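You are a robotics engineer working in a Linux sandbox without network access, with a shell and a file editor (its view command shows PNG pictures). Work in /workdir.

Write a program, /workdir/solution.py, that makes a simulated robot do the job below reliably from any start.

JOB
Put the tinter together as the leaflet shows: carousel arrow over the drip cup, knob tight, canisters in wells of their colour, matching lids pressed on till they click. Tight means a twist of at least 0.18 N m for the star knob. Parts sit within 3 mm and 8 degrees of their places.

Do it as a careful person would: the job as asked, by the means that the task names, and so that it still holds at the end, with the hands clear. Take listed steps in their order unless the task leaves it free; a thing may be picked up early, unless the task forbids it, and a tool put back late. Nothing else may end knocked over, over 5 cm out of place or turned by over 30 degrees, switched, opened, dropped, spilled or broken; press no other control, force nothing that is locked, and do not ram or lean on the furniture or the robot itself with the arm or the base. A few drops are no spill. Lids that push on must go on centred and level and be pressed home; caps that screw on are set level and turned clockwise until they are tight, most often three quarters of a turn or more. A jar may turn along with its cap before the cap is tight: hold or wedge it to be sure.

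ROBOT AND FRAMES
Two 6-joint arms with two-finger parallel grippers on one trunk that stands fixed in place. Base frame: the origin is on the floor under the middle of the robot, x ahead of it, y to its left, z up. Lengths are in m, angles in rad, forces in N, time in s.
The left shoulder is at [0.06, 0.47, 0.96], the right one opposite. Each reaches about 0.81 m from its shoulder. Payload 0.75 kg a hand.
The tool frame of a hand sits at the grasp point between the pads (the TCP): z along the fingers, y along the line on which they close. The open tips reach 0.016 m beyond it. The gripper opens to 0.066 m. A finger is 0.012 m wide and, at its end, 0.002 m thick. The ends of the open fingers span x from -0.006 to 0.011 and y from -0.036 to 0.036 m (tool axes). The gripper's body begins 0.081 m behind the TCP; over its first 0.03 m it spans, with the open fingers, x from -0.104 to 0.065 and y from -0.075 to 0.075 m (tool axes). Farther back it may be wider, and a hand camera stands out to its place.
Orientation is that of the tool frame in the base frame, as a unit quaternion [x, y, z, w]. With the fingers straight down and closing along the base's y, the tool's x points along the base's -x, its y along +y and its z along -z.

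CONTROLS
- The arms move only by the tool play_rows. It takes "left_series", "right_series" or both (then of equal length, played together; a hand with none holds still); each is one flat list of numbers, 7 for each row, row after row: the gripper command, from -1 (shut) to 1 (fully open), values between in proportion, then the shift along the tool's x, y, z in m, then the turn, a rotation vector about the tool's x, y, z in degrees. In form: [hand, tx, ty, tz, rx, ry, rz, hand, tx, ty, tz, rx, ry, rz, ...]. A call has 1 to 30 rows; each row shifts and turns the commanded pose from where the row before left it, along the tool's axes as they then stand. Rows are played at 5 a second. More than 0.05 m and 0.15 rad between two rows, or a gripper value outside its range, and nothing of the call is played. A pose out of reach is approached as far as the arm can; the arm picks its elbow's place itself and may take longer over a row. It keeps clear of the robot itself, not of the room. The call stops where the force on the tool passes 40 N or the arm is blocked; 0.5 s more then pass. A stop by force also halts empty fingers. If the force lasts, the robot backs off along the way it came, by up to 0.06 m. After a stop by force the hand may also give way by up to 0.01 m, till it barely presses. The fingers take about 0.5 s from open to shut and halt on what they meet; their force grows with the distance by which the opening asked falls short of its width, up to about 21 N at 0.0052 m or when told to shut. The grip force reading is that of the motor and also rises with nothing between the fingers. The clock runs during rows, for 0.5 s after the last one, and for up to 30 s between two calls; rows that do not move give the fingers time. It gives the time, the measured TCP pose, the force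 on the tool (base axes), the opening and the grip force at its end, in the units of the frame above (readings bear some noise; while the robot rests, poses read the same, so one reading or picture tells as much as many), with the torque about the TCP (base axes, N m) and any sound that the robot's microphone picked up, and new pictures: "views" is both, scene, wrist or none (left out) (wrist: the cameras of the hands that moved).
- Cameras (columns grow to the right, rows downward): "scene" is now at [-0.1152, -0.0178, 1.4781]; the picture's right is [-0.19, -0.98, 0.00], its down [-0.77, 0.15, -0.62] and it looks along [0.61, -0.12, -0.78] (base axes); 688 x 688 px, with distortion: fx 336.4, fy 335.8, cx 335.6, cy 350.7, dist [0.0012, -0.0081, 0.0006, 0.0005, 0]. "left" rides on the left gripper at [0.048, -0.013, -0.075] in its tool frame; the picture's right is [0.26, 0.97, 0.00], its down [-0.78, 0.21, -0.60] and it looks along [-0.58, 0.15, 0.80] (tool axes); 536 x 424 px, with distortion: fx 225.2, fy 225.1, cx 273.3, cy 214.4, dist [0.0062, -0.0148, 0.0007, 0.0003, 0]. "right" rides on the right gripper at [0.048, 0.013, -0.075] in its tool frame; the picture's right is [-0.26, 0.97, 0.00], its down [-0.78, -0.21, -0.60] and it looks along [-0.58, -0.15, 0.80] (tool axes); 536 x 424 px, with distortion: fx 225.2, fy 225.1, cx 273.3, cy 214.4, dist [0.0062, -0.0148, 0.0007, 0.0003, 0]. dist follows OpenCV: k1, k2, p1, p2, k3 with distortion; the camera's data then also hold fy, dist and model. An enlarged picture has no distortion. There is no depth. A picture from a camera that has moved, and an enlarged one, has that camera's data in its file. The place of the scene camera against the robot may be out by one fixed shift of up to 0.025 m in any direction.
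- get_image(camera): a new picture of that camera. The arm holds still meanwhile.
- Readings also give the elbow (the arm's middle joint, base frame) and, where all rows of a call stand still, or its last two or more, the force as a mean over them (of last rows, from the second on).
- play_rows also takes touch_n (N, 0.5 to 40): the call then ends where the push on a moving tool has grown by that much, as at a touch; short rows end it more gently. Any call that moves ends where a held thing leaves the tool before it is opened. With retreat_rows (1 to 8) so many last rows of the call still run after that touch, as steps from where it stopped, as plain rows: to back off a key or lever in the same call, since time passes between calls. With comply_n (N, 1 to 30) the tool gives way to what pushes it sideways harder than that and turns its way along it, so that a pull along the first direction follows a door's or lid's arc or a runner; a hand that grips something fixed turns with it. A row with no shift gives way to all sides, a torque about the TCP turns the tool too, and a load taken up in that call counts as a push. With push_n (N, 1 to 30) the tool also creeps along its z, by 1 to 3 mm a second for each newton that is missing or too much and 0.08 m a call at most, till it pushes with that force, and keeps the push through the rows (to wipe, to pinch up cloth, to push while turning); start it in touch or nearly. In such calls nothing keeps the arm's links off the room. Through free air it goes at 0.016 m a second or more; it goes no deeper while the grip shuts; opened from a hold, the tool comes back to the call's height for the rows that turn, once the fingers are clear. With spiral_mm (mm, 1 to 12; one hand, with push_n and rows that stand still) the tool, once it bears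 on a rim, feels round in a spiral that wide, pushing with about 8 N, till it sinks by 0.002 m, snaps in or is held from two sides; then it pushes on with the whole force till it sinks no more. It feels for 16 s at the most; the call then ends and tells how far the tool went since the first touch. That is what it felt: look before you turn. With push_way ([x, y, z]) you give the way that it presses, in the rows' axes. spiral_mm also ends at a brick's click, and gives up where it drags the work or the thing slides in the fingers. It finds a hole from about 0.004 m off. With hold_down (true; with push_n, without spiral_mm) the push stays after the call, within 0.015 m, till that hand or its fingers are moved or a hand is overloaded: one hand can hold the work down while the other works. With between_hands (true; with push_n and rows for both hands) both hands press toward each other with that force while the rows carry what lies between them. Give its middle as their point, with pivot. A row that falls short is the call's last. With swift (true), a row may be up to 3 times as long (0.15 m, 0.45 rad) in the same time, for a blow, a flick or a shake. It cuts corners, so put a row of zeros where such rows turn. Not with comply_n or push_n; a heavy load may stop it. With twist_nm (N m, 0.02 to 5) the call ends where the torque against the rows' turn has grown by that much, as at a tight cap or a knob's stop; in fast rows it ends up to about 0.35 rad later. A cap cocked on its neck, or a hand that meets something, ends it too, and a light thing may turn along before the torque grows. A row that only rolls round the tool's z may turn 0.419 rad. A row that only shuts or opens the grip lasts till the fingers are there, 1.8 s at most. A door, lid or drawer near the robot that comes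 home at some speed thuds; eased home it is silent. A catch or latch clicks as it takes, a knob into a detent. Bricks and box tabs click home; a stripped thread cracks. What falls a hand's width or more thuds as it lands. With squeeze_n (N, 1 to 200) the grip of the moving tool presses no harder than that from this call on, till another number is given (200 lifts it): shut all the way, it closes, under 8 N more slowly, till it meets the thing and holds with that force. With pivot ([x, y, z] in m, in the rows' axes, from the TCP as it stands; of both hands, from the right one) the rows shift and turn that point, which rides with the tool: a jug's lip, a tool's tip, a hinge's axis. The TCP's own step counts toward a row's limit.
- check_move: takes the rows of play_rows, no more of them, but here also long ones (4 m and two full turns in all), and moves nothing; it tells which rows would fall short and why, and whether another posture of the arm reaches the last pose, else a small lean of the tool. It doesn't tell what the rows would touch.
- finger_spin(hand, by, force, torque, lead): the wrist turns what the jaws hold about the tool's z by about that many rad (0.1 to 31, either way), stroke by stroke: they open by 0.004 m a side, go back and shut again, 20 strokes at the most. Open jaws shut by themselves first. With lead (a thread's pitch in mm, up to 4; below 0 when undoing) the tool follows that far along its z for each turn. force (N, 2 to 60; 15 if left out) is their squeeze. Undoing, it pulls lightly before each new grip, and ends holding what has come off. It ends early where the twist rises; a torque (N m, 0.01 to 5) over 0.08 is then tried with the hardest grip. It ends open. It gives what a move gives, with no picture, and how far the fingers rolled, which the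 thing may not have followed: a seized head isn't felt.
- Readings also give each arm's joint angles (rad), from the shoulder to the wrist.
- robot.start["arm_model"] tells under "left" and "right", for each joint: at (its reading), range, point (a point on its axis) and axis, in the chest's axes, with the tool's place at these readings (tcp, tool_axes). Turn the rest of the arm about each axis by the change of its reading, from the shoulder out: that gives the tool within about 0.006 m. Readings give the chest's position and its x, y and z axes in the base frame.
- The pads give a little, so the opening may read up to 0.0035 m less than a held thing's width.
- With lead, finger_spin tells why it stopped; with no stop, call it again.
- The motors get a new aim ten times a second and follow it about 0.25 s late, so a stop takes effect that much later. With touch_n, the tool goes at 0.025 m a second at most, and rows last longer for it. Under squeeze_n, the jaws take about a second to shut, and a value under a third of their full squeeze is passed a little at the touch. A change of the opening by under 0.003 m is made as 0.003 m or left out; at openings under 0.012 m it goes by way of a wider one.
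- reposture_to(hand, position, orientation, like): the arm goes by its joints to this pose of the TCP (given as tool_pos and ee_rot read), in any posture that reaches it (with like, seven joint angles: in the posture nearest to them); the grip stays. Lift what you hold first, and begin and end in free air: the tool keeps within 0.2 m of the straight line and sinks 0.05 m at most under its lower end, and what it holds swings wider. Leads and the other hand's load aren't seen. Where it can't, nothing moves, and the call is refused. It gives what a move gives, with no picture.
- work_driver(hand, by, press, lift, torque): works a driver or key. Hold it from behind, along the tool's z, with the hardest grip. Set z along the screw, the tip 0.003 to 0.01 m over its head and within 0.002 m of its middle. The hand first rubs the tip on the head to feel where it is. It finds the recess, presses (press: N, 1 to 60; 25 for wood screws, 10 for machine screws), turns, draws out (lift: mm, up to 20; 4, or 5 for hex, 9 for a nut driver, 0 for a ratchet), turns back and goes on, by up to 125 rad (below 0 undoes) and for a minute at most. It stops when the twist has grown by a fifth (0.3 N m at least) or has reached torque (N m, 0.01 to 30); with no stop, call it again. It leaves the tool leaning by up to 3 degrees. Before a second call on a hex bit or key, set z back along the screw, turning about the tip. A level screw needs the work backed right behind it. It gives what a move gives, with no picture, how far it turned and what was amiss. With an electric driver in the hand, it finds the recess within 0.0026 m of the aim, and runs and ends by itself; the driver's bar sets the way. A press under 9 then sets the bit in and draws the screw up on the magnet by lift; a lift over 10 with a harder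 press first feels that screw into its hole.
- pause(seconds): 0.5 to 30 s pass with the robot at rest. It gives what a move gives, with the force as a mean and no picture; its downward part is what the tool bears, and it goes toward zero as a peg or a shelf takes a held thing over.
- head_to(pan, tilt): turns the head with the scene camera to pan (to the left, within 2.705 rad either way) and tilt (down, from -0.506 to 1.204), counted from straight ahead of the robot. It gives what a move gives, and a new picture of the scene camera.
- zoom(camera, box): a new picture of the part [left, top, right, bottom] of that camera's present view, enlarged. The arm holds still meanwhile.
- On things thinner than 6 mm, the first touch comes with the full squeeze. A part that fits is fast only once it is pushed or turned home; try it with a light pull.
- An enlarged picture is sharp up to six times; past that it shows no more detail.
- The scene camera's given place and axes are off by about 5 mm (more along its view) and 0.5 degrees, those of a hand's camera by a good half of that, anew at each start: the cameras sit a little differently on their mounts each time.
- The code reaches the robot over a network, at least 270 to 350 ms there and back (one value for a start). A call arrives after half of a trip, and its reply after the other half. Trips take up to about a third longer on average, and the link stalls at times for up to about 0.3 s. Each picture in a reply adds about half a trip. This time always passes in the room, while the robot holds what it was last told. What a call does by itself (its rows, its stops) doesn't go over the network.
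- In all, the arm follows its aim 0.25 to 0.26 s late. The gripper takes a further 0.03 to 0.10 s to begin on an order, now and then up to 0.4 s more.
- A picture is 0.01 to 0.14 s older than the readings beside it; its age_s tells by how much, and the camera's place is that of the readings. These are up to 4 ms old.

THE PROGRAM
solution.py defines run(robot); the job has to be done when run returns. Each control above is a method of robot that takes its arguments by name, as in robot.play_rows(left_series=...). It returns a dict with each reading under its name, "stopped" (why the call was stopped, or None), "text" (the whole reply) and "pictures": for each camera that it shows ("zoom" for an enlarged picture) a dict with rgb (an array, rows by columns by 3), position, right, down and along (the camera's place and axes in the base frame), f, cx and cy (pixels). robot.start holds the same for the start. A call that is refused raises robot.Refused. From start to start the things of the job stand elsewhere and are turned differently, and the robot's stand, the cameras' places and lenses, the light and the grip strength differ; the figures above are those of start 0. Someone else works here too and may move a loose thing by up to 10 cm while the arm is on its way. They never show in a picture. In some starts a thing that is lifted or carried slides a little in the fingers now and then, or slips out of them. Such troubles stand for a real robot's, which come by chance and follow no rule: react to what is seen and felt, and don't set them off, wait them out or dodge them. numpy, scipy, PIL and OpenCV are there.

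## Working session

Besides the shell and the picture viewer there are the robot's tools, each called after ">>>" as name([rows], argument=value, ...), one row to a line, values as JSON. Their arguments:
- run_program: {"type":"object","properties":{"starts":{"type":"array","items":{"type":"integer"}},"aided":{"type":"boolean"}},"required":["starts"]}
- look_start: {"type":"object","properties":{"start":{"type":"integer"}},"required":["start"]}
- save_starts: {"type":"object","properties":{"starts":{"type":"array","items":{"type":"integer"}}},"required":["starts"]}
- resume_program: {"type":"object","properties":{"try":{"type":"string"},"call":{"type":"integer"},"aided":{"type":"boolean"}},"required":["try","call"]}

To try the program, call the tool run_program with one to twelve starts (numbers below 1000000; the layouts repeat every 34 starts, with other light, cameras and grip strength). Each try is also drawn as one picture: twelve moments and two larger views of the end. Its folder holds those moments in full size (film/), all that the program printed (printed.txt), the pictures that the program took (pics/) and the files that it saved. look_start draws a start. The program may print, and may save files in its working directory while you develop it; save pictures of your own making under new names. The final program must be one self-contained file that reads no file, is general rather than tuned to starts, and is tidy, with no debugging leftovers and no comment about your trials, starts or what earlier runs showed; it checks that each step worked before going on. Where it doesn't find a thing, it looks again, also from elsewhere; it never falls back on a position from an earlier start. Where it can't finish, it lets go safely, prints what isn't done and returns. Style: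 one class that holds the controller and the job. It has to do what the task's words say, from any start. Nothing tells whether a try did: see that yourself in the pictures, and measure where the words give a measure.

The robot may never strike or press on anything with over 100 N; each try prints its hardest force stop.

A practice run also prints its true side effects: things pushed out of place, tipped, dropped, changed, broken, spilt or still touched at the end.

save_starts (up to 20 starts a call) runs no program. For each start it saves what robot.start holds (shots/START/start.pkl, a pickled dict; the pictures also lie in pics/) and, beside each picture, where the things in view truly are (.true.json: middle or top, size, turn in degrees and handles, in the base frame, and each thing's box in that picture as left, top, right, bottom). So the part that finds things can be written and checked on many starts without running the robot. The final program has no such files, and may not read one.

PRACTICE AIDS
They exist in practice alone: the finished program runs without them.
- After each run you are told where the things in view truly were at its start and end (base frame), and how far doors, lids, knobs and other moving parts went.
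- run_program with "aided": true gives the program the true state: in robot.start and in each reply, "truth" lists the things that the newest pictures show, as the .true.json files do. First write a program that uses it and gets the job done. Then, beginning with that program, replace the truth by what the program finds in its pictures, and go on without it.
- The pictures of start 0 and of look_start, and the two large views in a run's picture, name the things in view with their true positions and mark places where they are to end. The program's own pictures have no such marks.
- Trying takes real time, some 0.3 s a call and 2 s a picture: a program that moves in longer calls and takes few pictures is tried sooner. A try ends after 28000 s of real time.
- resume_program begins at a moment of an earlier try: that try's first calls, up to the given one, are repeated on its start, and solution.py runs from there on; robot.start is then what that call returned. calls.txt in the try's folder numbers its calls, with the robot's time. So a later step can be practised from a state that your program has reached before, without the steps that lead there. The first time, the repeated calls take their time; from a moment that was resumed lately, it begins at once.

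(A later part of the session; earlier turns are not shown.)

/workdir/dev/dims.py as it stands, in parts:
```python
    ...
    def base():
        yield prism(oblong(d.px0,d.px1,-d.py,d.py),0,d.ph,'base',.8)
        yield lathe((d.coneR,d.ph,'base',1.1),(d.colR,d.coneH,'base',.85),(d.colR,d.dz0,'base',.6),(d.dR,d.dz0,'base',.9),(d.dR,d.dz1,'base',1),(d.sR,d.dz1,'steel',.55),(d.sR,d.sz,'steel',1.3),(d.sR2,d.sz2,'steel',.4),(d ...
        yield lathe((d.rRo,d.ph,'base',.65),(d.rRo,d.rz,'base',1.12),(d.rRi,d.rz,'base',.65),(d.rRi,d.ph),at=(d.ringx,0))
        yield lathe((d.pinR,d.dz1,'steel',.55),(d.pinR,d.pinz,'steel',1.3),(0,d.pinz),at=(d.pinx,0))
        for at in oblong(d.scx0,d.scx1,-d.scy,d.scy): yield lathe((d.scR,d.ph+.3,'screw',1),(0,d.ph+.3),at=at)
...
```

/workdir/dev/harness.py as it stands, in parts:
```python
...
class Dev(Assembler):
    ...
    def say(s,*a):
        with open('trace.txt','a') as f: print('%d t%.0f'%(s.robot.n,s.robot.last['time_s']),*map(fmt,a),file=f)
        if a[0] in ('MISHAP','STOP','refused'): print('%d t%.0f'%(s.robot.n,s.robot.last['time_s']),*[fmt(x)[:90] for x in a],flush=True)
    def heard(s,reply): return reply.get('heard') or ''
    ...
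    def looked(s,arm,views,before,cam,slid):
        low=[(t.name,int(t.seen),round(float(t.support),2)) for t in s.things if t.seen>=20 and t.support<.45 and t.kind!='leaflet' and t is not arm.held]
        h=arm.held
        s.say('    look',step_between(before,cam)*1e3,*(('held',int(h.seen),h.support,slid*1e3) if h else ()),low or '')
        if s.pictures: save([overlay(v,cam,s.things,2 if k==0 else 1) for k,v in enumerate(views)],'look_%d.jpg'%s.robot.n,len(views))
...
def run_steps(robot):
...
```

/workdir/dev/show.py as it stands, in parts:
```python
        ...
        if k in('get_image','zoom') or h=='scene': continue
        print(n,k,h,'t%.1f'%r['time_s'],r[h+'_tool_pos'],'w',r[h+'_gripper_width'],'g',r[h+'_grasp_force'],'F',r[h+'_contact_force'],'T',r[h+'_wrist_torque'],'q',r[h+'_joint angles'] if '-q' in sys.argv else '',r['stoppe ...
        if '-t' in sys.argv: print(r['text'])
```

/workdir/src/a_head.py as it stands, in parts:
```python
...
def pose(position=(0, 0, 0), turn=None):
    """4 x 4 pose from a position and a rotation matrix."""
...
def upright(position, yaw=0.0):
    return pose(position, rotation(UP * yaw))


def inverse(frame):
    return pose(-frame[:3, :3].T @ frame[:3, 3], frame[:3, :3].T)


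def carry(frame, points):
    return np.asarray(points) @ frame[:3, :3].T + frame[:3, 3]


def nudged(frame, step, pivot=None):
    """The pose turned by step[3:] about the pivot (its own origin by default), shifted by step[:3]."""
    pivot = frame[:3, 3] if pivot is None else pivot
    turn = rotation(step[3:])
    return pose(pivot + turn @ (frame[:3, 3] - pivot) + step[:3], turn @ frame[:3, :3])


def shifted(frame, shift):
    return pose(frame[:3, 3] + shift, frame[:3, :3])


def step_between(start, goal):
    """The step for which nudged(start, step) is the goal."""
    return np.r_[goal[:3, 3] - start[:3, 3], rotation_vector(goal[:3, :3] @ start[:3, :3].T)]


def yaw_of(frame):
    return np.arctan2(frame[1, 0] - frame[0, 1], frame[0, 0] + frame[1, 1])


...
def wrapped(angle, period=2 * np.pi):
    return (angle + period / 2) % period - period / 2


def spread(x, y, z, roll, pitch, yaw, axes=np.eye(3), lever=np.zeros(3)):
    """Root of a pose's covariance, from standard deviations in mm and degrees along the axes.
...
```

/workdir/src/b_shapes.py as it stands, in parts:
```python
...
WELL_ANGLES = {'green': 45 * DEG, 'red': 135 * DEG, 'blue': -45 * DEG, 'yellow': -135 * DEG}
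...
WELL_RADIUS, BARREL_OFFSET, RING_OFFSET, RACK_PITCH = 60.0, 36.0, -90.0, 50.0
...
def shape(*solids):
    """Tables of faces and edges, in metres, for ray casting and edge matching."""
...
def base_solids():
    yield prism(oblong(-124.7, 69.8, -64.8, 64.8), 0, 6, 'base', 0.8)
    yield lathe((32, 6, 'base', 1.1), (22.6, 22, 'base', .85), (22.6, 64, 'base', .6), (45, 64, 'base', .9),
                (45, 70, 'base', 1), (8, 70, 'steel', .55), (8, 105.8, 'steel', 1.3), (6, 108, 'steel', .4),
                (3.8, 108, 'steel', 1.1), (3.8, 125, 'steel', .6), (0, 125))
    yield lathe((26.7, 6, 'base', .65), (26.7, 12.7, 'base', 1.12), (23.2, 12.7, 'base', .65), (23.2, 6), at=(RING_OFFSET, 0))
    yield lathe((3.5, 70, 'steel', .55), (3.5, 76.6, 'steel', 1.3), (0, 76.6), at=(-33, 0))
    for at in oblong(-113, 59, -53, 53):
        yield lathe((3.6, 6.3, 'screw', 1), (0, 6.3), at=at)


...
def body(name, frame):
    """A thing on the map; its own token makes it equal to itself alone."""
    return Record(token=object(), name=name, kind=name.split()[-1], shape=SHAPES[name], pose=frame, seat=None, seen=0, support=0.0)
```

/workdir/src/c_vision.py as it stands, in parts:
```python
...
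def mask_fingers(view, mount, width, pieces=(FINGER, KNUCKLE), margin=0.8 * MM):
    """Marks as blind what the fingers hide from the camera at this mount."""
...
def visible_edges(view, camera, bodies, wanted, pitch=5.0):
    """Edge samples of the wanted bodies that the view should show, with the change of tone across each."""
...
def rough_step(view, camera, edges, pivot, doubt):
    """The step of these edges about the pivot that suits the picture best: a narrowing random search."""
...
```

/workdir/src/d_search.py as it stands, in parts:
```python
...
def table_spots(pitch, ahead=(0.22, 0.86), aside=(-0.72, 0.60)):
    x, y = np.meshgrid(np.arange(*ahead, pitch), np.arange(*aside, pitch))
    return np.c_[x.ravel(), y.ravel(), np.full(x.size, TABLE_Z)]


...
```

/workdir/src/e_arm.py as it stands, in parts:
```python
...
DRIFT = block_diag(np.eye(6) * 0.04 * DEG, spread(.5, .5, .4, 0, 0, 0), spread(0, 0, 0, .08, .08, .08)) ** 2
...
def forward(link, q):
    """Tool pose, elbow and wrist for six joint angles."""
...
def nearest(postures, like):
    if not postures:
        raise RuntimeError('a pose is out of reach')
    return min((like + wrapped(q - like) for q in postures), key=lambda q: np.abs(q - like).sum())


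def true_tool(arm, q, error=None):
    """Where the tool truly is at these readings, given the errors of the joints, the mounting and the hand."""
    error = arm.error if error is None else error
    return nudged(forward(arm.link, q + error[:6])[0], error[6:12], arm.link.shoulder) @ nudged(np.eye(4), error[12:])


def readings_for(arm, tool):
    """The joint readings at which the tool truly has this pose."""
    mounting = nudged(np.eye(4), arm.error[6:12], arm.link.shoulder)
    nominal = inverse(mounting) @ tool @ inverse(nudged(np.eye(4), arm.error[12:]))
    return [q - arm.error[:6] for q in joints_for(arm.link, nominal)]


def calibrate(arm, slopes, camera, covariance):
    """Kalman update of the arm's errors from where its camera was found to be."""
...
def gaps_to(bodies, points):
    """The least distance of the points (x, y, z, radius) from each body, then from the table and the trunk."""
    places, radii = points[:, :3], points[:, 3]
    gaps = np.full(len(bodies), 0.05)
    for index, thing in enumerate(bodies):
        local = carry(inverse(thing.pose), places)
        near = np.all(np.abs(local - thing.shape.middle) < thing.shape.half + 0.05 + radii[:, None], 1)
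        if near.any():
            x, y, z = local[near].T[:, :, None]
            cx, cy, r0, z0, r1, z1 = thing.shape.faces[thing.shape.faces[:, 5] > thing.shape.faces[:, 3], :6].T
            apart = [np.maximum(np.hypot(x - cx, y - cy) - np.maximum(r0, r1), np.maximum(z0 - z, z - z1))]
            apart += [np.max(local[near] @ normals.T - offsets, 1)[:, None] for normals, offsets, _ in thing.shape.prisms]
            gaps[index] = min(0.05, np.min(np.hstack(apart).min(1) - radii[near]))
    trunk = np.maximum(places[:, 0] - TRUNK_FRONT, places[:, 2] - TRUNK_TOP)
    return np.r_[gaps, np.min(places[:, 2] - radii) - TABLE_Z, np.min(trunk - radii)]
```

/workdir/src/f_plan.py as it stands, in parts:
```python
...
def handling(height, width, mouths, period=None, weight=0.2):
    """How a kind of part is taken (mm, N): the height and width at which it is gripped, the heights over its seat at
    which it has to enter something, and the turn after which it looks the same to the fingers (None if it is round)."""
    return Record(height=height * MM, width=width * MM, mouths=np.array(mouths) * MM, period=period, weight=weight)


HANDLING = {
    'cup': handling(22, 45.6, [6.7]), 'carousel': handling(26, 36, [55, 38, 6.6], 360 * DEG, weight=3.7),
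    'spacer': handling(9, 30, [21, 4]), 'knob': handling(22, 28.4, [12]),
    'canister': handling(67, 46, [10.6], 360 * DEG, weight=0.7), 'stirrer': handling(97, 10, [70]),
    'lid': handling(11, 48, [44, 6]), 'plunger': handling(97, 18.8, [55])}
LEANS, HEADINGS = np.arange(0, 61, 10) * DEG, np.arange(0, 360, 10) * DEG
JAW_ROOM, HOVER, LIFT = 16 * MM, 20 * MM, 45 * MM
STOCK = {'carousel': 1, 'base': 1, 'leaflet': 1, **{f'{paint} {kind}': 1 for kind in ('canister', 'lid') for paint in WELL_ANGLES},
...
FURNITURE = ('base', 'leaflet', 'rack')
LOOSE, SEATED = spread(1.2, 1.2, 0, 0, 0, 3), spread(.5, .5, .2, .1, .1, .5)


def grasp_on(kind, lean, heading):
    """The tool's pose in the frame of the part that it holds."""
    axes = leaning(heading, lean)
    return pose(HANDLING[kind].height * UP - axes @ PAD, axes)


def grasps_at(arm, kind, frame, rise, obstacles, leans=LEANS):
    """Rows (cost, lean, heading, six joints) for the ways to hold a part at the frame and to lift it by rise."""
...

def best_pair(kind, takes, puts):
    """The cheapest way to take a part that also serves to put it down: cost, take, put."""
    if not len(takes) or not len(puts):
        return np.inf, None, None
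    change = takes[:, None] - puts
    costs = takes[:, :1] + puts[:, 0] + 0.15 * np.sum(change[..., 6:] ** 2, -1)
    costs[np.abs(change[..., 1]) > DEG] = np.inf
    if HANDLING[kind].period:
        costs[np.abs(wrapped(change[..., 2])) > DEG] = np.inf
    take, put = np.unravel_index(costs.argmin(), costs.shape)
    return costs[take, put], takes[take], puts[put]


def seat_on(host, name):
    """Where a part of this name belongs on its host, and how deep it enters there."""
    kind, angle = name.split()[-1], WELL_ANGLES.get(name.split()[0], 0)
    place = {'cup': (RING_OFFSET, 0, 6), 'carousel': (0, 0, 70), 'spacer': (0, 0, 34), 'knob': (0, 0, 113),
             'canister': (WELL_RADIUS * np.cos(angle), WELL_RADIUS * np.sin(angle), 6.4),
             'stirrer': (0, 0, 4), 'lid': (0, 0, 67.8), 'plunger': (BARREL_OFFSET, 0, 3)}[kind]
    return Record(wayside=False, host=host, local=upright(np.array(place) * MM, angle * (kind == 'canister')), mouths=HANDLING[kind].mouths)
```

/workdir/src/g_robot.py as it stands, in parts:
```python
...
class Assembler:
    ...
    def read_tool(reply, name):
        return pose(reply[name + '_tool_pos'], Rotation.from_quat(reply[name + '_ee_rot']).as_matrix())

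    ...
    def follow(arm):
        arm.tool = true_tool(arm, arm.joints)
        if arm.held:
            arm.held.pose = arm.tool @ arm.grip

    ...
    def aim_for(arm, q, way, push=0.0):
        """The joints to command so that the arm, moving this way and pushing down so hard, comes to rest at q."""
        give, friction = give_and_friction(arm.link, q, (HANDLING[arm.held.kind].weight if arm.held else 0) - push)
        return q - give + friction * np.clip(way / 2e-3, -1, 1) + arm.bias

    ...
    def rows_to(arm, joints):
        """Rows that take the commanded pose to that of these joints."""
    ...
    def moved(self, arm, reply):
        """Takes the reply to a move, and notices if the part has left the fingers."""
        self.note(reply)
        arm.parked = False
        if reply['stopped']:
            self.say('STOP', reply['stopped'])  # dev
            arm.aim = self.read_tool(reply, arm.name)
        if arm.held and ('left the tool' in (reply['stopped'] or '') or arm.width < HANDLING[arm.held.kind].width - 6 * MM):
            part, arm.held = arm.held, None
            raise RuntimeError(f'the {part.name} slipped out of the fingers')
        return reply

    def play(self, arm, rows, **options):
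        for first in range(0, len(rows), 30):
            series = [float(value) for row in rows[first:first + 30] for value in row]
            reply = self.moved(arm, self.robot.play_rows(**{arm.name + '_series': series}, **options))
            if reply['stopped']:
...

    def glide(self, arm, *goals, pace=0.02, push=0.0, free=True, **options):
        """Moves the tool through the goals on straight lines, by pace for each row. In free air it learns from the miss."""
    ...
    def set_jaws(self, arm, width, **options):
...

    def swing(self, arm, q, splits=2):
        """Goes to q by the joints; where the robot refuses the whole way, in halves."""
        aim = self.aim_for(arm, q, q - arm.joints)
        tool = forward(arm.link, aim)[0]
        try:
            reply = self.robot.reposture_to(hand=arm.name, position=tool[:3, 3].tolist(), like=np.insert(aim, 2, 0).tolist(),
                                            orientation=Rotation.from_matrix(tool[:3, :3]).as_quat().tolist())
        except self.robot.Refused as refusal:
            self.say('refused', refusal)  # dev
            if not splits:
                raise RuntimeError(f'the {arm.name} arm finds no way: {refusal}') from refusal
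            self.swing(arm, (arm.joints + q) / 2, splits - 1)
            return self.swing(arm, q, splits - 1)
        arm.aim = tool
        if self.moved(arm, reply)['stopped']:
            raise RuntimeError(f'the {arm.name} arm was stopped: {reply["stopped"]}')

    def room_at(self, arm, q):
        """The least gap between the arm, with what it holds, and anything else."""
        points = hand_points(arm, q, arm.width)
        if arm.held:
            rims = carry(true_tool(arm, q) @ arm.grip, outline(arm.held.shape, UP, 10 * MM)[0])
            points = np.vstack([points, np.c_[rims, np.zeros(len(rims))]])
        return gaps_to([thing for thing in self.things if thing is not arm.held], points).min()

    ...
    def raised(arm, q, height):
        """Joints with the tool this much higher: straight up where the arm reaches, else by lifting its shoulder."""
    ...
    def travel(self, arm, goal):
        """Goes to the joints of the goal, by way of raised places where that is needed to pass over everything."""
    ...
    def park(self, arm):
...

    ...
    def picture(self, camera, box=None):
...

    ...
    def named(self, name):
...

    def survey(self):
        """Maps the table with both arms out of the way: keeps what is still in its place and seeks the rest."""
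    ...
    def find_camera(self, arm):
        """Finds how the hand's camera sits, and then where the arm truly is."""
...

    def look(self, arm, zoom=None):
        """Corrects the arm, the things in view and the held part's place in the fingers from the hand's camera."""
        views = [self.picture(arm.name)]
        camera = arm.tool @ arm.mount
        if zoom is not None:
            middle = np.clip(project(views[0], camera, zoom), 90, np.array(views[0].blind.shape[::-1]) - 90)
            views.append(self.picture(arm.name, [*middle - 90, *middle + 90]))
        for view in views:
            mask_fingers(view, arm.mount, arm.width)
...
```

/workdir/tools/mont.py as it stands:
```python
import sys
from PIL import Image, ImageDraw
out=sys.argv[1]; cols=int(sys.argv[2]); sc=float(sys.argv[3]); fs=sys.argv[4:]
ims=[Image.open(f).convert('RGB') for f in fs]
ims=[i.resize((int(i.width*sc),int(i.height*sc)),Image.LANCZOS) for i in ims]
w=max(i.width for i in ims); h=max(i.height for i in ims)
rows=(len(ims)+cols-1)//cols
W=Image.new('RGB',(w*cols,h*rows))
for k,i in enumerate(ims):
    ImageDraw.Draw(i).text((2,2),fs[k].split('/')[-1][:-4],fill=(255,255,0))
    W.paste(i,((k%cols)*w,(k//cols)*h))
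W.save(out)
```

```bash
cd /workdir
python - <<'E'
p='src/g_robot.py'; s=open(p).read()
s=s.replace("            arm.aim = self.read_tool(reply, arm.name)\n        if arm.held and","            arm.aim = forward(arm.link, self.aim_for(arm, arm.joints, np.zeros(6)))[0]\n        if arm.held and")
a=s.index("    def swing("); b=s.index("    def room_at(")
s=s[:a]+'''    def swing(self, arm, q):
        """Goes to q on a straight line of the joints; by rows where the robot finds no way by itself."""
        aim = self.aim_for(arm, q, q - arm.joints)
        tool = forward(arm.link, aim)[0]
        try:
            reply = self.robot.reposture_to(hand=arm.name, position=tool[:3, 3].tolist(), like=np.insert(aim, 2, 0).tolist(),
                                            orientation=Rotation.from_matrix(tool[:3, :3]).as_quat().tolist())
            arm.aim = tool
            self.moved(arm, reply)
        except self.robot.Refused:
            self.say('refused', arm.joints * 10, q * 10)  # dev
            path = np.linspace(arm.joints, q, int(np.abs(q - arm.joints).max() / 0.1) + 2)[1:]
            reply = self.play(arm, [row for stop in path for row in self.rows_to(arm, self.aim_for(arm, stop, q - arm.joints))])
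        if reply['stopped'] or np.linalg.norm(step_between(true_tool(arm, q), arm.tool)[:3]) > 0.03:
            raise RuntimeError(f'the {arm.name} arm was held up: {reply["stopped"]}')

'''+s[b:]
a=s.index("    def look(self")
s=s[:a]+'''    def look(self, arm, unsure=None):
        """Corrects the arm, the things in view and the held part's place in the fingers from the hand's camera.

        The height and tilt of the unsure part are measured too."""
        view = self.picture(arm.name)
        mask_fingers(view, arm.mount, arm.width)
        camera = arm.tool @ arm.mount
        arm.doubt = arm.doubt + DRIFT
        slopes = np.transpose([step_between(camera, true_tool(arm, arm.joints, arm.error + change) @ arm.mount)
                               for change in 1e-5 * np.eye(18)]) / 1e-5
        doubt = np.linalg.cholesky(slopes @ arm.doubt @ slopes.T)
        spreads = {index: UNSURE if thing is unsure else play_of(thing) for index, thing in enumerate(self.things)
                   if thing is not arm.held and thing.kind != 'leaflet'}
        before = camera  # dev
        if np.linalg.norm(doubt[:3]) > 2 * MM:
            edges = visible_edges(view, camera, self.things, spreads)
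            camera = nudged(camera, -rough_step(view, camera, edges, camera[:3, 3], doubt))
            if arm.held:
                arm.held.pose = camera @ inverse(arm.mount) @ arm.grip
        camera, covariance = fit([view], camera, doubt, self.things, spreads, (7, 4, 2, 2))
        calibrate(arm, slopes, camera, covariance)
        self.follow(arm)
        slid = np.zeros(6)  # dev
        if arm.held:
            part = arm.held
            old = part.pose  # dev
            axes = np.column_stack([np.cross(arm.tool[:3, 1], part.pose[:3, 2]), arm.tool[:3, 1], part.pose[:3, 2]])
            slide = spread(1.5, .4, 1, .3, 1, 2, axes, -HANDLING[part.kind].height * part.pose[:3, 2])
            fit([view], camera, FIXED, self.things, {self.things.index(part): slide}, (7, 4, 2, 2))
            arm.grip = inverse(arm.tool) @ part.pose
            slid = step_between(old, part.pose)  # dev
        self.looked(arm, [view], before, camera, slid)  # dev
'''
open(p,'w').write(s)

p='src/f_plan.py'; s=open(p).read()
s=s.replace("LOOSE, SEATED = spread(1.2, 1.2, 0, 0, 0, 3), spread(.5, .5, .2, .1, .1, .5)\n",'''LOOSE, SEATED, UNSURE = spread(1.2, 1.2, 0, 0, 0, 3), spread(.5, .5, 0, 0, 0, .5), spread(1, 1, 2, 1, 1, 1)


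def play_of(thing):
    """How far a thing may be from where the map has it; a stirrer shows too little in its canister to be corrected."""
    if thing.seat:
        return FIXED if thing.kind == 'stirrer' else SEATED
    return SEATED if thing.kind == 'base' else LOOSE
''')
s=s.replace("handling(22, 45.6, [6.7])","handling(22, 45.6, [4.7])").replace("'cup': (RING_OFFSET, 0, 6)","'cup': (RING_OFFSET, 0, 8)").replace("'knob': (0, 0, 113)","'knob': (0, 0, 120.4)").replace("handling(22, 28.4, [12])","handling(22, 31.6, [4.6])")
s=s.replace('''def best_pair(kind, takes, puts):
    """The cheapest way to take a part that also serves to put it down: cost, take, put."""''','''def best_pair(takes, puts, period):
    """The cheapest way to take a part that also serves to put it down: cost, take, put.

    Without a period the part may be put down at any turn."""''').replace("    if HANDLING[kind].period:\n        costs","    if period:\n        costs")
s+='''

def finished_top(base):
    """The carousel and what stands on it, as they will be at the end."""
    bodies = [body('carousel', base.pose @ seat_on(base, 'carousel').local)]
    for paint in WELL_ANGLES:
        canister = body(paint + ' canister', bodies[0].pose @ seat_on(bodies[0], paint + ' canister').local)
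        bodies += [canister] + [body(name, canister.pose @ seat_on(canister, name).local) for name in ('stirrer', paint + ' lid', 'plunger')]
    return bodies


def footprint(part):
    """The radius within which a part stays, however it is turned."""
    return np.max(np.abs(part.shape.middle[:2]) + part.shape.half[:2])
'''
open(p,'w').write(s)
p='src/e_arm.py'; s=open(p).read()
s=s.replace("            apart = [np.maximum(np.hypot(x - cx, y - cy) - np.maximum(r0, r1), np.maximum(z0 - z, z - z1))]",
"            below = z0 - z - (0.07 if thing.kind == 'carousel' else 0)\n            apart = [np.maximum(np.hypot(x - cx, y - cy) - np.maximum(r0, r1), np.maximum(below, z - z1))]")
s=s.replace('''from each body, then from the table and the trunk."""''','''from each body, then from the table and the trunk.

    The room under the carousel counts as taken, since hands come from above."""''')
open(p,'w').write(s)
p='src/b_shapes.py'; s=open(p).read()
s=s.replace("(23.2, 12.7, 'base', .65), (23.2, 6), at","(23.2, 12.7, 'base', .65), (23.2, 8, 'base', 1), (0, 8), at")
open(p,'w').write(s)
E
cat > src/h_job.py <<'E'

    # ---- planning

    def seat_pose(self, seat):
        return seat.local if seat.host is None else seat.host.pose @ seat.local

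    def places_for(self, arm, part, seat):
        frame = self.seat_pose(seat)
        others = [thing for thing in self.things if thing is not part]
        return grasps_at(arm, part.kind, frame, seat.mouths[0] + HOVER, others + [body(part.name, frame)])

    def waysides(self, part, near, room):
        """Places with this much room round them where the part can be set down for a while, the nearest first."""
        if part.kind == 'plunger':
            taken = [other.seat.host for other in self.named('plunger') if other.seat]
            return [seat_on(host, 'plunger', wayside=True) for host in self.things if host.kind == 'canister' and host not in taken]
        spots = table_spots(0.02, (0.3, 0.7), (-0.5, 0.45))
        others, chosen = [thing for thing in self.things if thing is not part], []
        if part.kind != 'carousel':
            others += finished_top(self.named('base')[0])[:1]
        disc = np.array([[radius * np.cos(angle), radius * np.sin(angle), z, 0]
                         for angle in HEADINGS for radius in np.array([0.5, 1]) * footprint(part) for z in (0.005, 0.07)])
        for spot in spots[np.argsort(np.linalg.norm(spots[:, :2] - near[:2], axis=1))]:
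            if len(chosen) < 5 and all(np.linalg.norm(spot - other) > 0.05 for other in chosen):
                if gaps_to(others, disc + [*spot, 0])[:-2].min() > room:
                    chosen.append(spot)
        return [Record(wayside=True, host=None, local=upright(spot), mouths=[0.0]) for spot in chosen]

    def moves(self, parts, takes, seat, period):
        """The best move of each arm and part to the seat: (cost, take, put, arm, part, seat)."""
        puts = {arm.name: self.places_for(arm, parts[0], seat) for arm in self.arms}
        return [(*best_pair(ways, puts[arm.name], period), arm, part, seat) for arm, part, ways in takes], puts

    def takes(self, parts):
        return [(arm, part, grasps_at(arm, part.kind, part.pose, LIFT, self.things)) for arm in self.arms for part in parts]

    def plan(self, parts, seat):
        """The next move toward the seat for one of the parts; to a wayside if no one grasp serves well."""
        period, takes = HANDLING[parts[0].kind].period, self.takes(parts)
        moves, puts = self.moves(parts, takes, seat, period)
        if min(move[0] for move in moves) > 9:
            for wayside in self.waysides(parts[0], np.array([0.3, 0.0]), 0.02):
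                tables = self.moves(parts, [], wayside, period)[1]
                for turn in HEADINGS if period else [0]:
                    turned = {name: ways - turn * np.eye(9)[2] for name, ways in tables.items()}
                    onward = min(best_pair(turned[name], puts[name], period)[0] for name in puts)
                    stop = Record(**{**vars(wayside), 'local': wayside.local @ upright([0, 0, 0], turn)})
                    for arm, part, ways in takes:
                        cost, take, put = best_pair(ways, turned[arm.name], period)
                        moves.append((cost + onward + 3, take, put, arm, part, stop))
        return moves

    def plan_strokes(self, knob):
        """The arm, the first grasp and the angle of the best stroke for turning the knob."""
        options = []
        for arm in self.arms:
            ways = grasps_at(arm, 'knob', knob.pose, LIFT, self.things, np.r_[-LEANS[2:], LEANS[2:]])
            for way in ways:
                last, cost = way, way[0]
                for angle in HEADINGS[1:13]:
                    onward = ways[(ways[:, 1] == way[1]) & (np.abs(wrapped(ways[:, 2] - way[2] + angle)) < DEG)
                                  & (np.abs(ways[:, 3:] - last[3:]).max(1) < 0.45)]
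                    if not len(onward):
                        break
                    last, cost = onward[0], max(cost, onward[0, 0])
                    options.append((cost + 8 / angle, arm, way, angle))
        if not options:
            raise RuntimeError('no hand can turn the knob')
        return min(options, key=lambda option: option[0])[1:]

    # ---- taking and putting

    def approach(self, arm, part, tool, like):
        """Brings the open hand down round the part, to the pose that tool() gives, looking on the way."""
        self.park(self.arms[arm is self.arms[0]])
        self.travel(arm, nearest(readings_for(arm, shifted(tool(), LIFT * UP)), like))
        self.set_jaws(arm, HANDLING[part.kind].width + JAW_ROOM)
        for heights in ([0.022], [0.008, 0]):
            self.look(arm)
            if part.seen > 12 and part.support < 0.15 and not part.seat:
                raise RuntimeError(f'the {part.name} is not where it was')
            self.glide(arm, *(shifted(tool(), height * UP) for height in heights), pace=0.012)

    def take(self, arm, part, way):
        """Grips the part and lifts it."""
        data = HANDLING[part.kind]
        self.approach(arm, part, lambda: part.pose @ grasp_on(part.kind, *way[1:3]), way[3:])
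        self.set_jaws(arm, 0, squeeze_n=200)
        self.say('  width %.1f' % (arm.width * 1e3), 'miss', step_between(part.pose @ grasp_on(part.kind, *way[1:3]), arm.tool) * 1e3, int(part.seen), part.support)  # dev
        if abs(arm.width - data.width) > 5 * MM:
            raise RuntimeError(f'the fingers missed the {part.name}')
        grip = inverse(arm.tool) @ part.pose
        point = carry(grip, data.height * UP)
        arm.held, arm.grip = part, nudged(grip, np.array([0, -point[1], 0, 0, 0, 0]))
        home = part.seat or Record(wayside=True, host=None, local=part.pose, mouths=[RACK_DEPTH * (part.kind == 'plunger')])
        arm.home, part.seat = (home, 0, way[3:]), None
        self.look(arm)
        self.glide(arm, shifted(arm.tool, 0.01 * UP), shifted(arm.tool, max(LIFT, home.mouths[0] + HOVER) * UP), pace=0.012)
        self.look(arm)

    def put(self, arm, seat, turn, like):
        """Brings the held part to the seat and lowers it in, stage by stage; where it catches, it aims anew."""
        part = arm.held

        def frame():
            return self.seat_pose(seat) @ upright([0, 0, 0], turn)

        def over(height):
            return shifted(frame(), height * UP) @ inverse(arm.grip)

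        def height():
            return part.pose[2, 3] - frame()[2, 3]

        self.travel(arm, nearest(readings_for(arm, over(seat.mouths[0] + HOVER)), like))
        self.look(arm)
        for mouth in seat.mouths:
            for attempt in range(8):
                self.glide(arm, over(mouth + 6 * MM), pace=8 * MM, free=mouth == seat.mouths[0] and not attempt)
                self.look(arm)
                self.say('  above', mouth * 1e3, step_between(frame(), part.pose) * 1e3)  # dev
                self.glide(arm, over(mouth + 2 * MM), over(mouth - 6 * MM), pace=3 * MM, free=False)
                self.look(arm)
                self.say('  PECK', part.name, mouth * 1e3, attempt, step_between(frame(), part.pose) * 1e3)  # dev
                if height() < max(mouth - 3 * MM, 2 * MM) or part.kind == 'lid' and mouth < 0.01:
                    break
            else:
                raise RuntimeError(f'the {part.name} does not go into its place')
        for push in (3, 10, 17, 24, 31) if part.kind == 'lid' and seat.host else (3, 6):
            reply = self.glide(arm, over(min(height(), 8 * MM)), over(0), pace=6 * MM, free=False, push=push)
            self.say('  pushed', push, step_between(frame(), part.pose) * 1e3, np.array(reply[arm.name + '_contact_force']), self.heard(reply))  # dev
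            self.look(arm)
            self.say('  seen', step_between(frame(), part.pose) * 1e3)  # dev
            if height() < 1.5 * MM and part.kind != 'lid' or 'click' in reply.get('heard', ''):
                break
        self.glide(arm, arm.tool, free=False)
        arm.held, part.seat, part.pose = None, seat if seat.host else None, frame()
        self.set_jaws(arm, HANDLING[part.kind].width + JAW_ROOM)
        self.glide(arm, shifted(arm.tool, 0.01 * UP), shifted(arm.tool, LIFT * UP), pace=0.012)
        self.look(arm, part)
        self.say('  left', step_between(frame(), part.pose) * 1e3, int(part.seen), part.support)  # dev
        part.pose = upright([*part.pose[:2, 3], frame()[2, 3]], yaw_of(part.pose)) if part.kind != 'stirrer' else frame()

    def make(self, moves):
        """Makes the cheapest of the moves; returns the part."""
        cost, take, put, arm, part, seat = min(moves, key=lambda move: move[0], default=(np.inf,) * 6)
        if cost == np.inf:
            raise RuntimeError('no hand can bring the part to its place')
        self.say(part.name, arm.name, 'lean/heading', take[1:3] / DEG, put[2] / DEG, 'cost', take[0], put[0], seat.local[:3, 3] * 1e3 if seat.wayside else 'final')  # dev
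        self.take(arm, part, take)
        self.put(arm, seat, put[2] - take[2], put[3:])
        return part

    def tighten(self, knob):
        """Turns the knob clockwise, stroke by stroke, till the pads slip on it at well over the twist that is asked."""
        arm, way, angle = self.plan_strokes(knob)
        self.say('strokes', arm.name, way[1:3] / DEG, angle / DEG, way[0], way[3:])  # dev
        axes, spacer = knob.pose[:3, :3], self.named('spacer')[0]

        def grasp(turn=0.0):
            return pose(knob.pose[:3, 3], axes) @ grasp_on('knob', way[1], way[2] - turn)

        def gap():
            return knob.pose[2, 3] - spacer.pose[2, 3] - 2 * spacer.shape.half[2]

        self.approach(arm, knob, grasp, way[3:])
        turns, twists = np.linspace(0, angle, int(angle / 0.12) + 2), []
        while len(twists) < 5 or min(twists[-2:]) < np.median(twists) + 0.18:
            if len(twists) * angle > 20 * np.pi:
                raise RuntimeError('the knob does not get tight')
            self.set_jaws(arm, 0, squeeze_n=20)
            if abs(arm.width - HANDLING['knob'].width) > 5 * MM:
                raise RuntimeError('the fingers missed the knob')
            reply = self.glide(arm, *map(grasp, turns[1:]), free=False, push=1)
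            twists.append(reply[arm.name + '_wrist_torque'][2])
            self.say('stroke', len(twists), arm.width * 1e3, reply[arm.name + '_grasp_force'], step_between(grasp(angle), arm.tool) * 1e3, 'T', np.array(reply[arm.name + '_wrist_torque']) * 100, self.heard(reply))  # dev
            knob.pose = shifted(knob.pose, -min(angle / (2 * np.pi) * KNOB_PITCH, gap()) * UP)
            self.set_jaws(arm, 40 * MM)
            self.glide(arm, *map(grasp, turns[-2::-1]))
        self.glide(arm, shifted(arm.tool, 0.015 * UP), pace=0.012)
        self.look(arm, knob)
        self.say('  gap', gap() * 1e3, int(knob.seen), knob.support)  # dev
        self.glide(arm, shifted(arm.tool, 0.03 * UP), pace=0.012)
        knob.pose = shifted(knob.pose, -gap() * UP)
        knob.tight = True

    # ---- the job

    def in_the_way(self):
        """A loose part that the finished carousel would hit or leave out of reach, if there is one."""
        top = finished_top(self.named('base')[0])
        for part in self.things:
            gap = np.linalg.norm(part.pose[:2, 3] - top[0].pose[:2, 3]) - footprint(top[0]) - footprint(part)
            if part.kind in HANDLING and part.kind not in ('carousel', 'plunger') and not part.seat and gap < 0.06:
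                costs = [grasps_at(arm, part.kind, part.pose, LIFT, self.things + top)[:, 0].min(initial=99) for arm in self.arms]
                if gap < 0.012 or min(costs) > 3:
                    return part
        return None

    def advance(self, name, host):
        """Makes one move toward having a part of this name fitted to the host."""
        if name == 'carousel' and (part := self.in_the_way()):
            takes = self.takes([part])
            self.make([move for wayside in self.waysides(part, part.pose[:3, 3], 0.045)
                       for move in self.moves([part], takes, wayside, None)[0]])
        elif name == 'knob' and self.fitted(name, host):
            self.tighten(self.named(name)[0])
        else:
            parts = [part for part in self.named(name) if not part.seat or part.seat.wayside]
            if not parts:
                raise RuntimeError(f'the {name} is not to be seen')
            self.make(self.plan(parts, seat_on(host, name)))

    def fitted(self, name, host):
        return any(part.seat and part.seat.host is host and not part.seat.wayside for part in self.named(name))

    def done(self, name, host):
        return self.fitted(name, host) and (name != 'knob' or self.named(name)[0].tight)

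    def withdraw(self):
        """After a mishap: puts back what is held, lifts the hands clear and maps the table anew."""
        for arm in self.arms:
            if arm.held:
                rise = HANDLING[arm.held.kind].mouths[0] + HOVER
                self.swing(arm, self.raised(arm, arm.joints, rise))
                self.put(arm, *arm.home)
            elif not arm.parked:
                self.set_jaws(arm, arm.width + 10 * MM)
                self.swing(arm, self.raised(arm, arm.joints, LIFT))
        self.survey()

    def fit_part(self, name, host):
        """Fits one part of this name to the host, trying again after a mishap."""
        for _ in range(8):
            try:
                self.advance(name, host)
            except RuntimeError as mishap:
                self.say('MISHAP', mishap)  # dev
                self.withdraw()
            if self.done(name, host) or name == 'knob' and self.cfg.get('loose') and self.fitted(name, host):
                return
        raise RuntimeError(f'the {name} could not be fitted')

    def prepare(self):
        self.survey()
        for arm in self.arms:
            self.find_camera(arm)

    def steps(self):
        """The leaflet's steps in order: a part's name and the name of what it goes on."""
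        steps = [('cup', 'base'), ('carousel', 'base'), ('spacer', 'carousel'), ('knob', 'base')]
        steps += [(paint + ' canister', 'carousel') for paint in WELL_ANGLES]
        for name in ('stirrer', '{} lid', 'plunger'):
            steps += [(name.format(paint), paint + ' canister') for paint in WELL_ANGLES]
        return steps
E
python - <<'E'
p='/workdir/src/f_plan.py'; s=open(p).read()
s=s.replace("def seat_on(host, name):","def seat_on(host, name, wayside=False):").replace("Record(wayside=False, host","Record(wayside=wayside, host")
s=s.replace("JAW_ROOM, HOVER, LIFT = 16 * MM, 20 * MM, 45 * MM","JAW_ROOM, HOVER, LIFT, RACK_DEPTH, KNOB_PITCH = 16 * MM, 20 * MM, 45 * MM, 24 * MM, 1.25 * MM")
open(p,'w').write(s)
p='/workdir/src/b_shapes.py'; s=open(p).read()
s=s.replace("seat=None, seen=0, support=0.0)","seat=None, tight=False,\n                  seen=0, support=0.0)")
open(p,'w').write(s)
E
cat > solution.py <<'E'
exec(open('/workdir/dev/harness.py').read())
def run(robot): run_steps(robot)
E
echo '{"until":20}' > dev/cfg.json; python -c "exec(open('/workdir/dev/harness.py').read())"
```

```text
(no output)
```

>>> run_program(starts=[105,102])

```text
start 105: the program ran to its end; ended at 640 s after 349 calls; force stops 0; side effects: none; picture: runs/018_start105/film.png
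truly, at the start (base frame, m): drip cup middle [0.382, 0.379, 0.756], turned -105.0 degrees; tinter carousel middle [0.564, 0.251, 0.757], turned -89.0 degrees; brass spacer middle [0.506, 0.408, 0.744], turned -94.0 degrees; red tint canister middle [0.362, -0.301, 0.777], turned 12.0 degrees; tint stirrer middle [0.643, -0.166, 0.794], turned -31.0 degrees; pump plunger middle [0.743, -0.211, 0.799], turned -96.0 degrees; yellow tint canister middle [0.338, -0.035, 0.777], turned 38.0 degrees; tint stirrer middle [0.607, -0.235, 0.794], turned -16.0 degrees; pump plunger middle [0.737, -0.261, 0.799], turned -96.0 degrees; blue tint canister middle [0.418, -0.418, 0.777], turned 6.0 degrees; tint stirrer middle [0.656, -0.324, 0.794], turned -13.0 degrees; pump plunger middle [0.732, -0.311, 0.799], turned -96.0 degrees; green tint canister middle [0.44, -0.16, 0.777], turned -34.0 degrees; tint stirrer middle [0.602, -0.397, 0.794], turned 31.0 degrees; pump plunger middle [0.726, -0.361, 0.799], turned -96.0 degrees; star knob middle [0.57, 0.436, 0.754], turned -72.0 degrees
truly, at the end (base frame, m): drip cup middle [0.451, -0.01, 0.764], turned -176.0 degrees; tinter carousel middle [0.54, -0.01, 0.827], turned -90.0 degrees; brass spacer middle [0.54, -0.01, 0.848], turned -177.0 degrees; red tint canister middle [0.327, -0.389, 0.759], turned -40.0 degrees; tint stirrer middle [0.643, -0.166, 0.794], turned -31.0 degrees; pump plunger middle [0.743, -0.211, 0.799], turned -96.0 degrees; yellow tint canister middle [0.338, -0.035, 0.777], turned 38.0 degrees; tint stirrer middle [0.607, -0.235, 0.794], turned -16.0 degrees; pump plunger middle [0.737, -0.261, 0.799], turned -96.0 degrees; blue tint canister middle [0.418, -0.418, 0.777], turned 6.0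 degrees; tint stirrer middle [0.656, -0.324, 0.794], turned -13.0 degrees; pump plunger middle [0.732, -0.311, 0.799], turned -96.0 degrees; green tint canister middle [0.591, 0.04, 0.853], turned 46.0 degrees; tint stirrer middle [0.602, -0.397, 0.794], turned 31.0 degrees; pump plunger middle [0.726, -0.361, 0.799], turned -96.0 degrees; star knob middle [0.54, -0.01, 0.867], turned -97.0 degrees
298 t575 refused [10.6 3.7 17.5 20.3 -10.3 18.9] [7.0 9.4 6.5 4.0 7.8 25.3]
322 t613 STOP stopped in row 5 (right hand): the held thing left the tool; the commanded pose is now the
322 t613 MISHAP the red canister slipped out of the fingers
328 t618 MISHAP the red canister is not to be seen
331 t618 MISHAP the red canister is not to be seen
334 t618 MISHAP the red canister is not to be seen
337 t618 MISHAP the red canister is not to be seen
340 t618 MISHAP the red canister is not to be seen
343 t618 MISHAP the red canister is not to be seen
346 t618 MISHAP the red canister is not to be seen
Traceback (most recent call last):
  File "<string>", line 68, in run_steps
  File "all.py", line 1401, in fit_part
    raise RuntimeError(f'the {name} could not be fitted')
RuntimeError: the red canister could not be fitted

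start 102: the program ran to its end; ended at 244 s after 176 calls; force stops 0; side effects: ct carousel is still touched; picture: runs/018_start102/film.png
truly, at the start (base frame, m): drip cup middle [0.387, 0.303, 0.756], turned -68.0 degrees; tinter carousel middle [0.503, 0.118, 0.757], turned -101.0 degrees; brass spacer middle [0.486, 0.356, 0.744], turned -81.0 degrees; red tint canister middle [0.318, -0.406, 0.777], turned -16.0 degrees; tint stirrer middle [0.621, -0.195, 0.794], turned 35.0 degrees; pump plunger middle [0.73, -0.292, 0.799], turned -73.0 degrees; yellow tint canister middle [0.337, -0.219, 0.777], turned -9.0 degrees; tint stirrer middle [0.631, -0.331, 0.794], turned -8.0 degrees; pump plunger middle [0.745, -0.339, 0.799], turned -73.0 degrees; blue tint canister middle [0.374, -0.495, 0.777], turned 27.0 degrees; tint stirrer middle [0.637, -0.399, 0.794], turned 5.0 degrees; pump plunger middle [0.76, -0.387, 0.799], turned -73.0 degrees; green tint canister middle [0.319, -0.299, 0.777], turned 23.0 degrees; tint stirrer middle [0.593, -0.462, 0.794], turned -10.0 degrees; pump plunger middle [0.774, -0.435, 0.799], turned -73.0 degrees; star knob middle [0.617, 0.303, 0.754], turned -74.0 degrees
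truly, at the end (base frame, m): drip cup middle [0.45, -0.111, 0.764], turned -59.0 degrees; tinter carousel middle [0.36, 0.183, 0.763], turned -90.0 degrees; brass spacer middle [0.486, 0.356, 0.744], turned -81.0 degrees; red tint canister middle [0.318, -0.406, 0.777], turned -16.0 degrees; tint stirrer middle [0.357, 0.017, 0.794], turned 71.0 degrees; pump plunger middle [0.73, -0.292, 0.799], turned -73.0 degrees; yellow tint canister middle [0.337, -0.219, 0.777], turned -9.0 degrees; tint stirrer middle [0.631, -0.331, 0.794], turned -8.0 degrees; pump plunger middle [0.745, -0.339, 0.799], turned -73.0 degrees; blue tint canister middle [0.374, -0.495, 0.777], turned 27.0 degrees; tint stirrer middle [0.637, -0.399, 0.794], turned 5.0 degrees; pump plunger middle [0.76, -0.387, 0.799], turned -73.0 degrees; green tint canister middle [0.319, -0.299, 0.777], turned 23.0 degrees; tint stirrer middle [0.593, -0.462, 0.794], turned -10.0 degrees; pump plunger middle [0.774, -0.435, 0.799], turned -73.0 degrees; star knob middle [0.617, 0.303, 0.754], turned -74.0 degrees
20 t32 refused [2.4 2.2 25.0 21.3 4.3 5.2] [10.3 9.2 8.6 28.5 -7.0 5.0]
140 t199 MISHAP the carousel does not go into its place
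Traceback (most recent call last):
  File "all.py", line 1395, in fit_part
    self.advance(name, host)
    ~~~~~~~~~~~~^^^^^^^^^^^^
  File "all.py", line 1371, in advance
    self.make(self.plan(parts, seat_on(host, name)))
    ~~~~~~~~~^^^^^^^^^^^^^^^^^^^^^^^^^^^^^^^^^^^^^^^
  File "all.py", line 1310, in make
    self.put(arm, seat, put[2] - take[2], put[3:])
    ~~~~~~~~^^^^^^^^^^^^^^^^^^^^^^^^^^^^^^^^^^^^^^
  File "all.py", line 1287, in put
    raise RuntimeError(f'the {part.name} does not go into its place')
RuntimeError: the carousel does not go into its place

During handling of the above exception, another exception occurred:

Traceback (most recent call last):
  File "<string>", line 68, in run_steps
  File "all.py", line 1398, in fit_part
    self.withdraw()
    ~~~~~~~~~~~~~^^
  File "all.py", line 1385, in withdraw
    self.put(arm, *arm.home)
    ~~~~~~~~^^^^^^^^^^^^^^^^
  File "all.py", line 1287, in put
    raise RuntimeError(f'the {part.name} does not go into its place')
RuntimeError: the carousel does not go into its place
```

```bash
cd /workdir && grep -v "look \|travel" runs/018_start102/trace.txt | cut -c1-150 | sed -n '12,42p'; grep "stroke\|gap\|PECK knob" runs/018_start105/trace.txt | cut -c1-150 | sed -n '1,4p;24,40p'; python tools/mont.py /tmp/m.jpg 2 0.6 runs/018_start102/look_108.jpg  runs/018_start102/look_112.jpg runs/018_start102/film/*11* runs/018_start105/survey_328.jpg
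```

```text
32 t50   pushed 3 [0.6 -1.1 0.1 -2.3 -4.6 3.8] [1.6 -3.1 2.1] 
33 t50   seen [0.9 -1.0 0.2 -2.5 -5.8 3.7]
37 t55   left [-0.1 -0.9 -0.1 4.5 -2.3 -5.5] 96 1.00
37 t55 == checkpoint 1
37 t55 stirrer right lean/heading [30.0 30.0] 100.00 cost 1.17 0.93 [360.0 0.0 740.0]
46 t74   width 8.5 miss [-0.5 -0.3 0.6 4.6 -0.0 1.3] 18 1.00
55 t84   above 0.00 [-1.0 0.6 6.1 2.9 2.0 3.4]
57 t87   PECK stirrer 0.00 0 [1.0 2.4 -0.7 2.9 -7.0 0.4]
58 t89   pushed 3 [-0.0 0.5 -0.3 -3.6 -1.9 0.2] [2.1 1.8 -0.6] 
59 t89   seen [0.4 0.6 -0.2 -2.9 -1.6 -0.3]
63 t94   left [0.3 0.3 -0.2 -0.3 0.1 0.0] 18 1.00
63 t94 carousel left lean/heading [30.0 270.0] 270.00 cost 1.06 1.00 [360.0 160.0 740.0]
71 t110   width 35.6 miss [0.6 -1.1 0.1 -3.7 -1.9 2.8] 443 0.73
80 t122   above 0.00 [-1.2 1.6 5.5 4.0 1.1 -0.3]
82 t125   PECK carousel 0.00 0 [2.4 -1.8 0.3 -1.5 -0.5 7.2]
83 t127   pushed 3 [1.4 -1.3 0.1 -3.0 -0.7 -0.1] [2.8 -0.8 1.1] 
84 t127   seen [1.4 -1.2 0.2 -1.5 -0.2 -0.4]
88 t132   left [-0.0 -0.1 0.1 0.3 1.4 -4.4] 395 0.75
88 t132 carousel right lean/heading [40.0 70.0] 70.00 cost 3.09 1.37 final
97 t149   width 35.1 miss [0.2 0.5 1.0 5.2 -1.4 0.4] 473 0.89
106 t159   above 55.00 [-0.5 0.8 60.8 -0.5 -4.5 2.9]
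108 t161   PECK carousel 55.00 0 [-3.7 -0.7 45.5 -1.6 5.5 -4.5]
110 t163   above 38.00 [-1.4 -0.2 42.5 -3.6 3.0 -0.9]
112 t166   PECK carousel 38.00 0 [0.1 2.0 35.8 -30.0 21.3 -5.6]
114 t168   above 38.00 [-0.0 1.3 41.9 -5.2 3.5 3.7]
116 t171   PECK carousel 38.00 1 [0.1 0.4 35.7 2.5 2.6 1.1]
118 t173   above 38.00 [-0.1 0.7 43.6 -2.3 -0.6 -6.7]
120 t176   PECK carousel 38.00 2 [0.2 1.3 36.5 -4.0 4.4 -2.0]
122 t178   above 38.00 [-0.1 -0.9 41.6 -2.2 5.2 -7.7]
124 t180   PECK carousel 38.00 3 [-1.4 0.8 35.1 -29.6 25.3 -10.9]
126 t182   above 38.00 [0.6 -1.4 43.1 -33.2 14.6 -9.5]
141 t220   PECK knob 4.60 0 [-0.6 0.7 -0.9 2.7 6.1 0.9]
147 t228 strokes right [-40.0 260.0] 70.00 1.66 [0.7 0.9 0.8 0.5 0.9 -1.0]
156 t247 stroke 1 30.50 16.70 [-0.1 -1.0 -3.6 0.3 5.7 -2.1] T [29.0 4.0 9.0] 
160 t256 stroke 2 30.50 18.20 [-0.2 -0.7 -1.3 2.3 1.6 -7.6] T [33.0 11.0 8.0] 
240 t448 stroke 22 30.50 16.90 [0.6 -0.7 0.5 3.1 -0.4 -4.0] T [33.0 8.0 8.0] 
244 t459 stroke 23 30.50 16.20 [1.6 -0.8 1.0 5.1 1.4 -3.0] T [29.0 3.0 6.0] 
248 t469 stroke 24 30.50 16.10 [0.4 -0.6 -0.5 -0.1 -0.7 -1.1] T [29.0 8.0 9.0] 
252 t478 stroke 25 30.50 18.30 [1.5 -0.7 0.6 4.5 -0.5 -1.5] T [27.0 7.0 6.0] 
256 t488 stroke 26 30.50 18.30 [1.4 -0.6 0.3 1.3 1.0 1.8] T [34.0 1.0 10.0] 
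260 t498 stroke 27 30.50 16.20 [0.8 -0.8 0.4 -0.6 -3.4 0.8] T [29.0 6.0 6.0] 
264 t507 stroke 28 30.50 18.00 [1.1 -0.7 0.0 1.3 -2.4 -4.9] T [23.0 -1.0 8.0] 
268 t517 stroke 29 30.50 16.70 [1.6 -0.6 0.5 0.1 -1.0 5.2] T [28.0 2.0 10.0] 
272 t527 stroke 30 30.50 15.90 [0.4 -1.1 0.5 0.6 -0.9 2.9] T [18.0 10.0 3.0] 
276 t537 stroke 31 30.80 16.20 [2.4 -0.2 0.1 -3.4 -6.6 10.2] T [19.0 -6.0 31.0] 
280 t547 stroke 32 30.20 14.90 [4.0 0.1 1.8 -5.2 -4.1 10.5] T [11.0 -3.0 31.0] 
284 t553   gap -0.29 30 0.77
```

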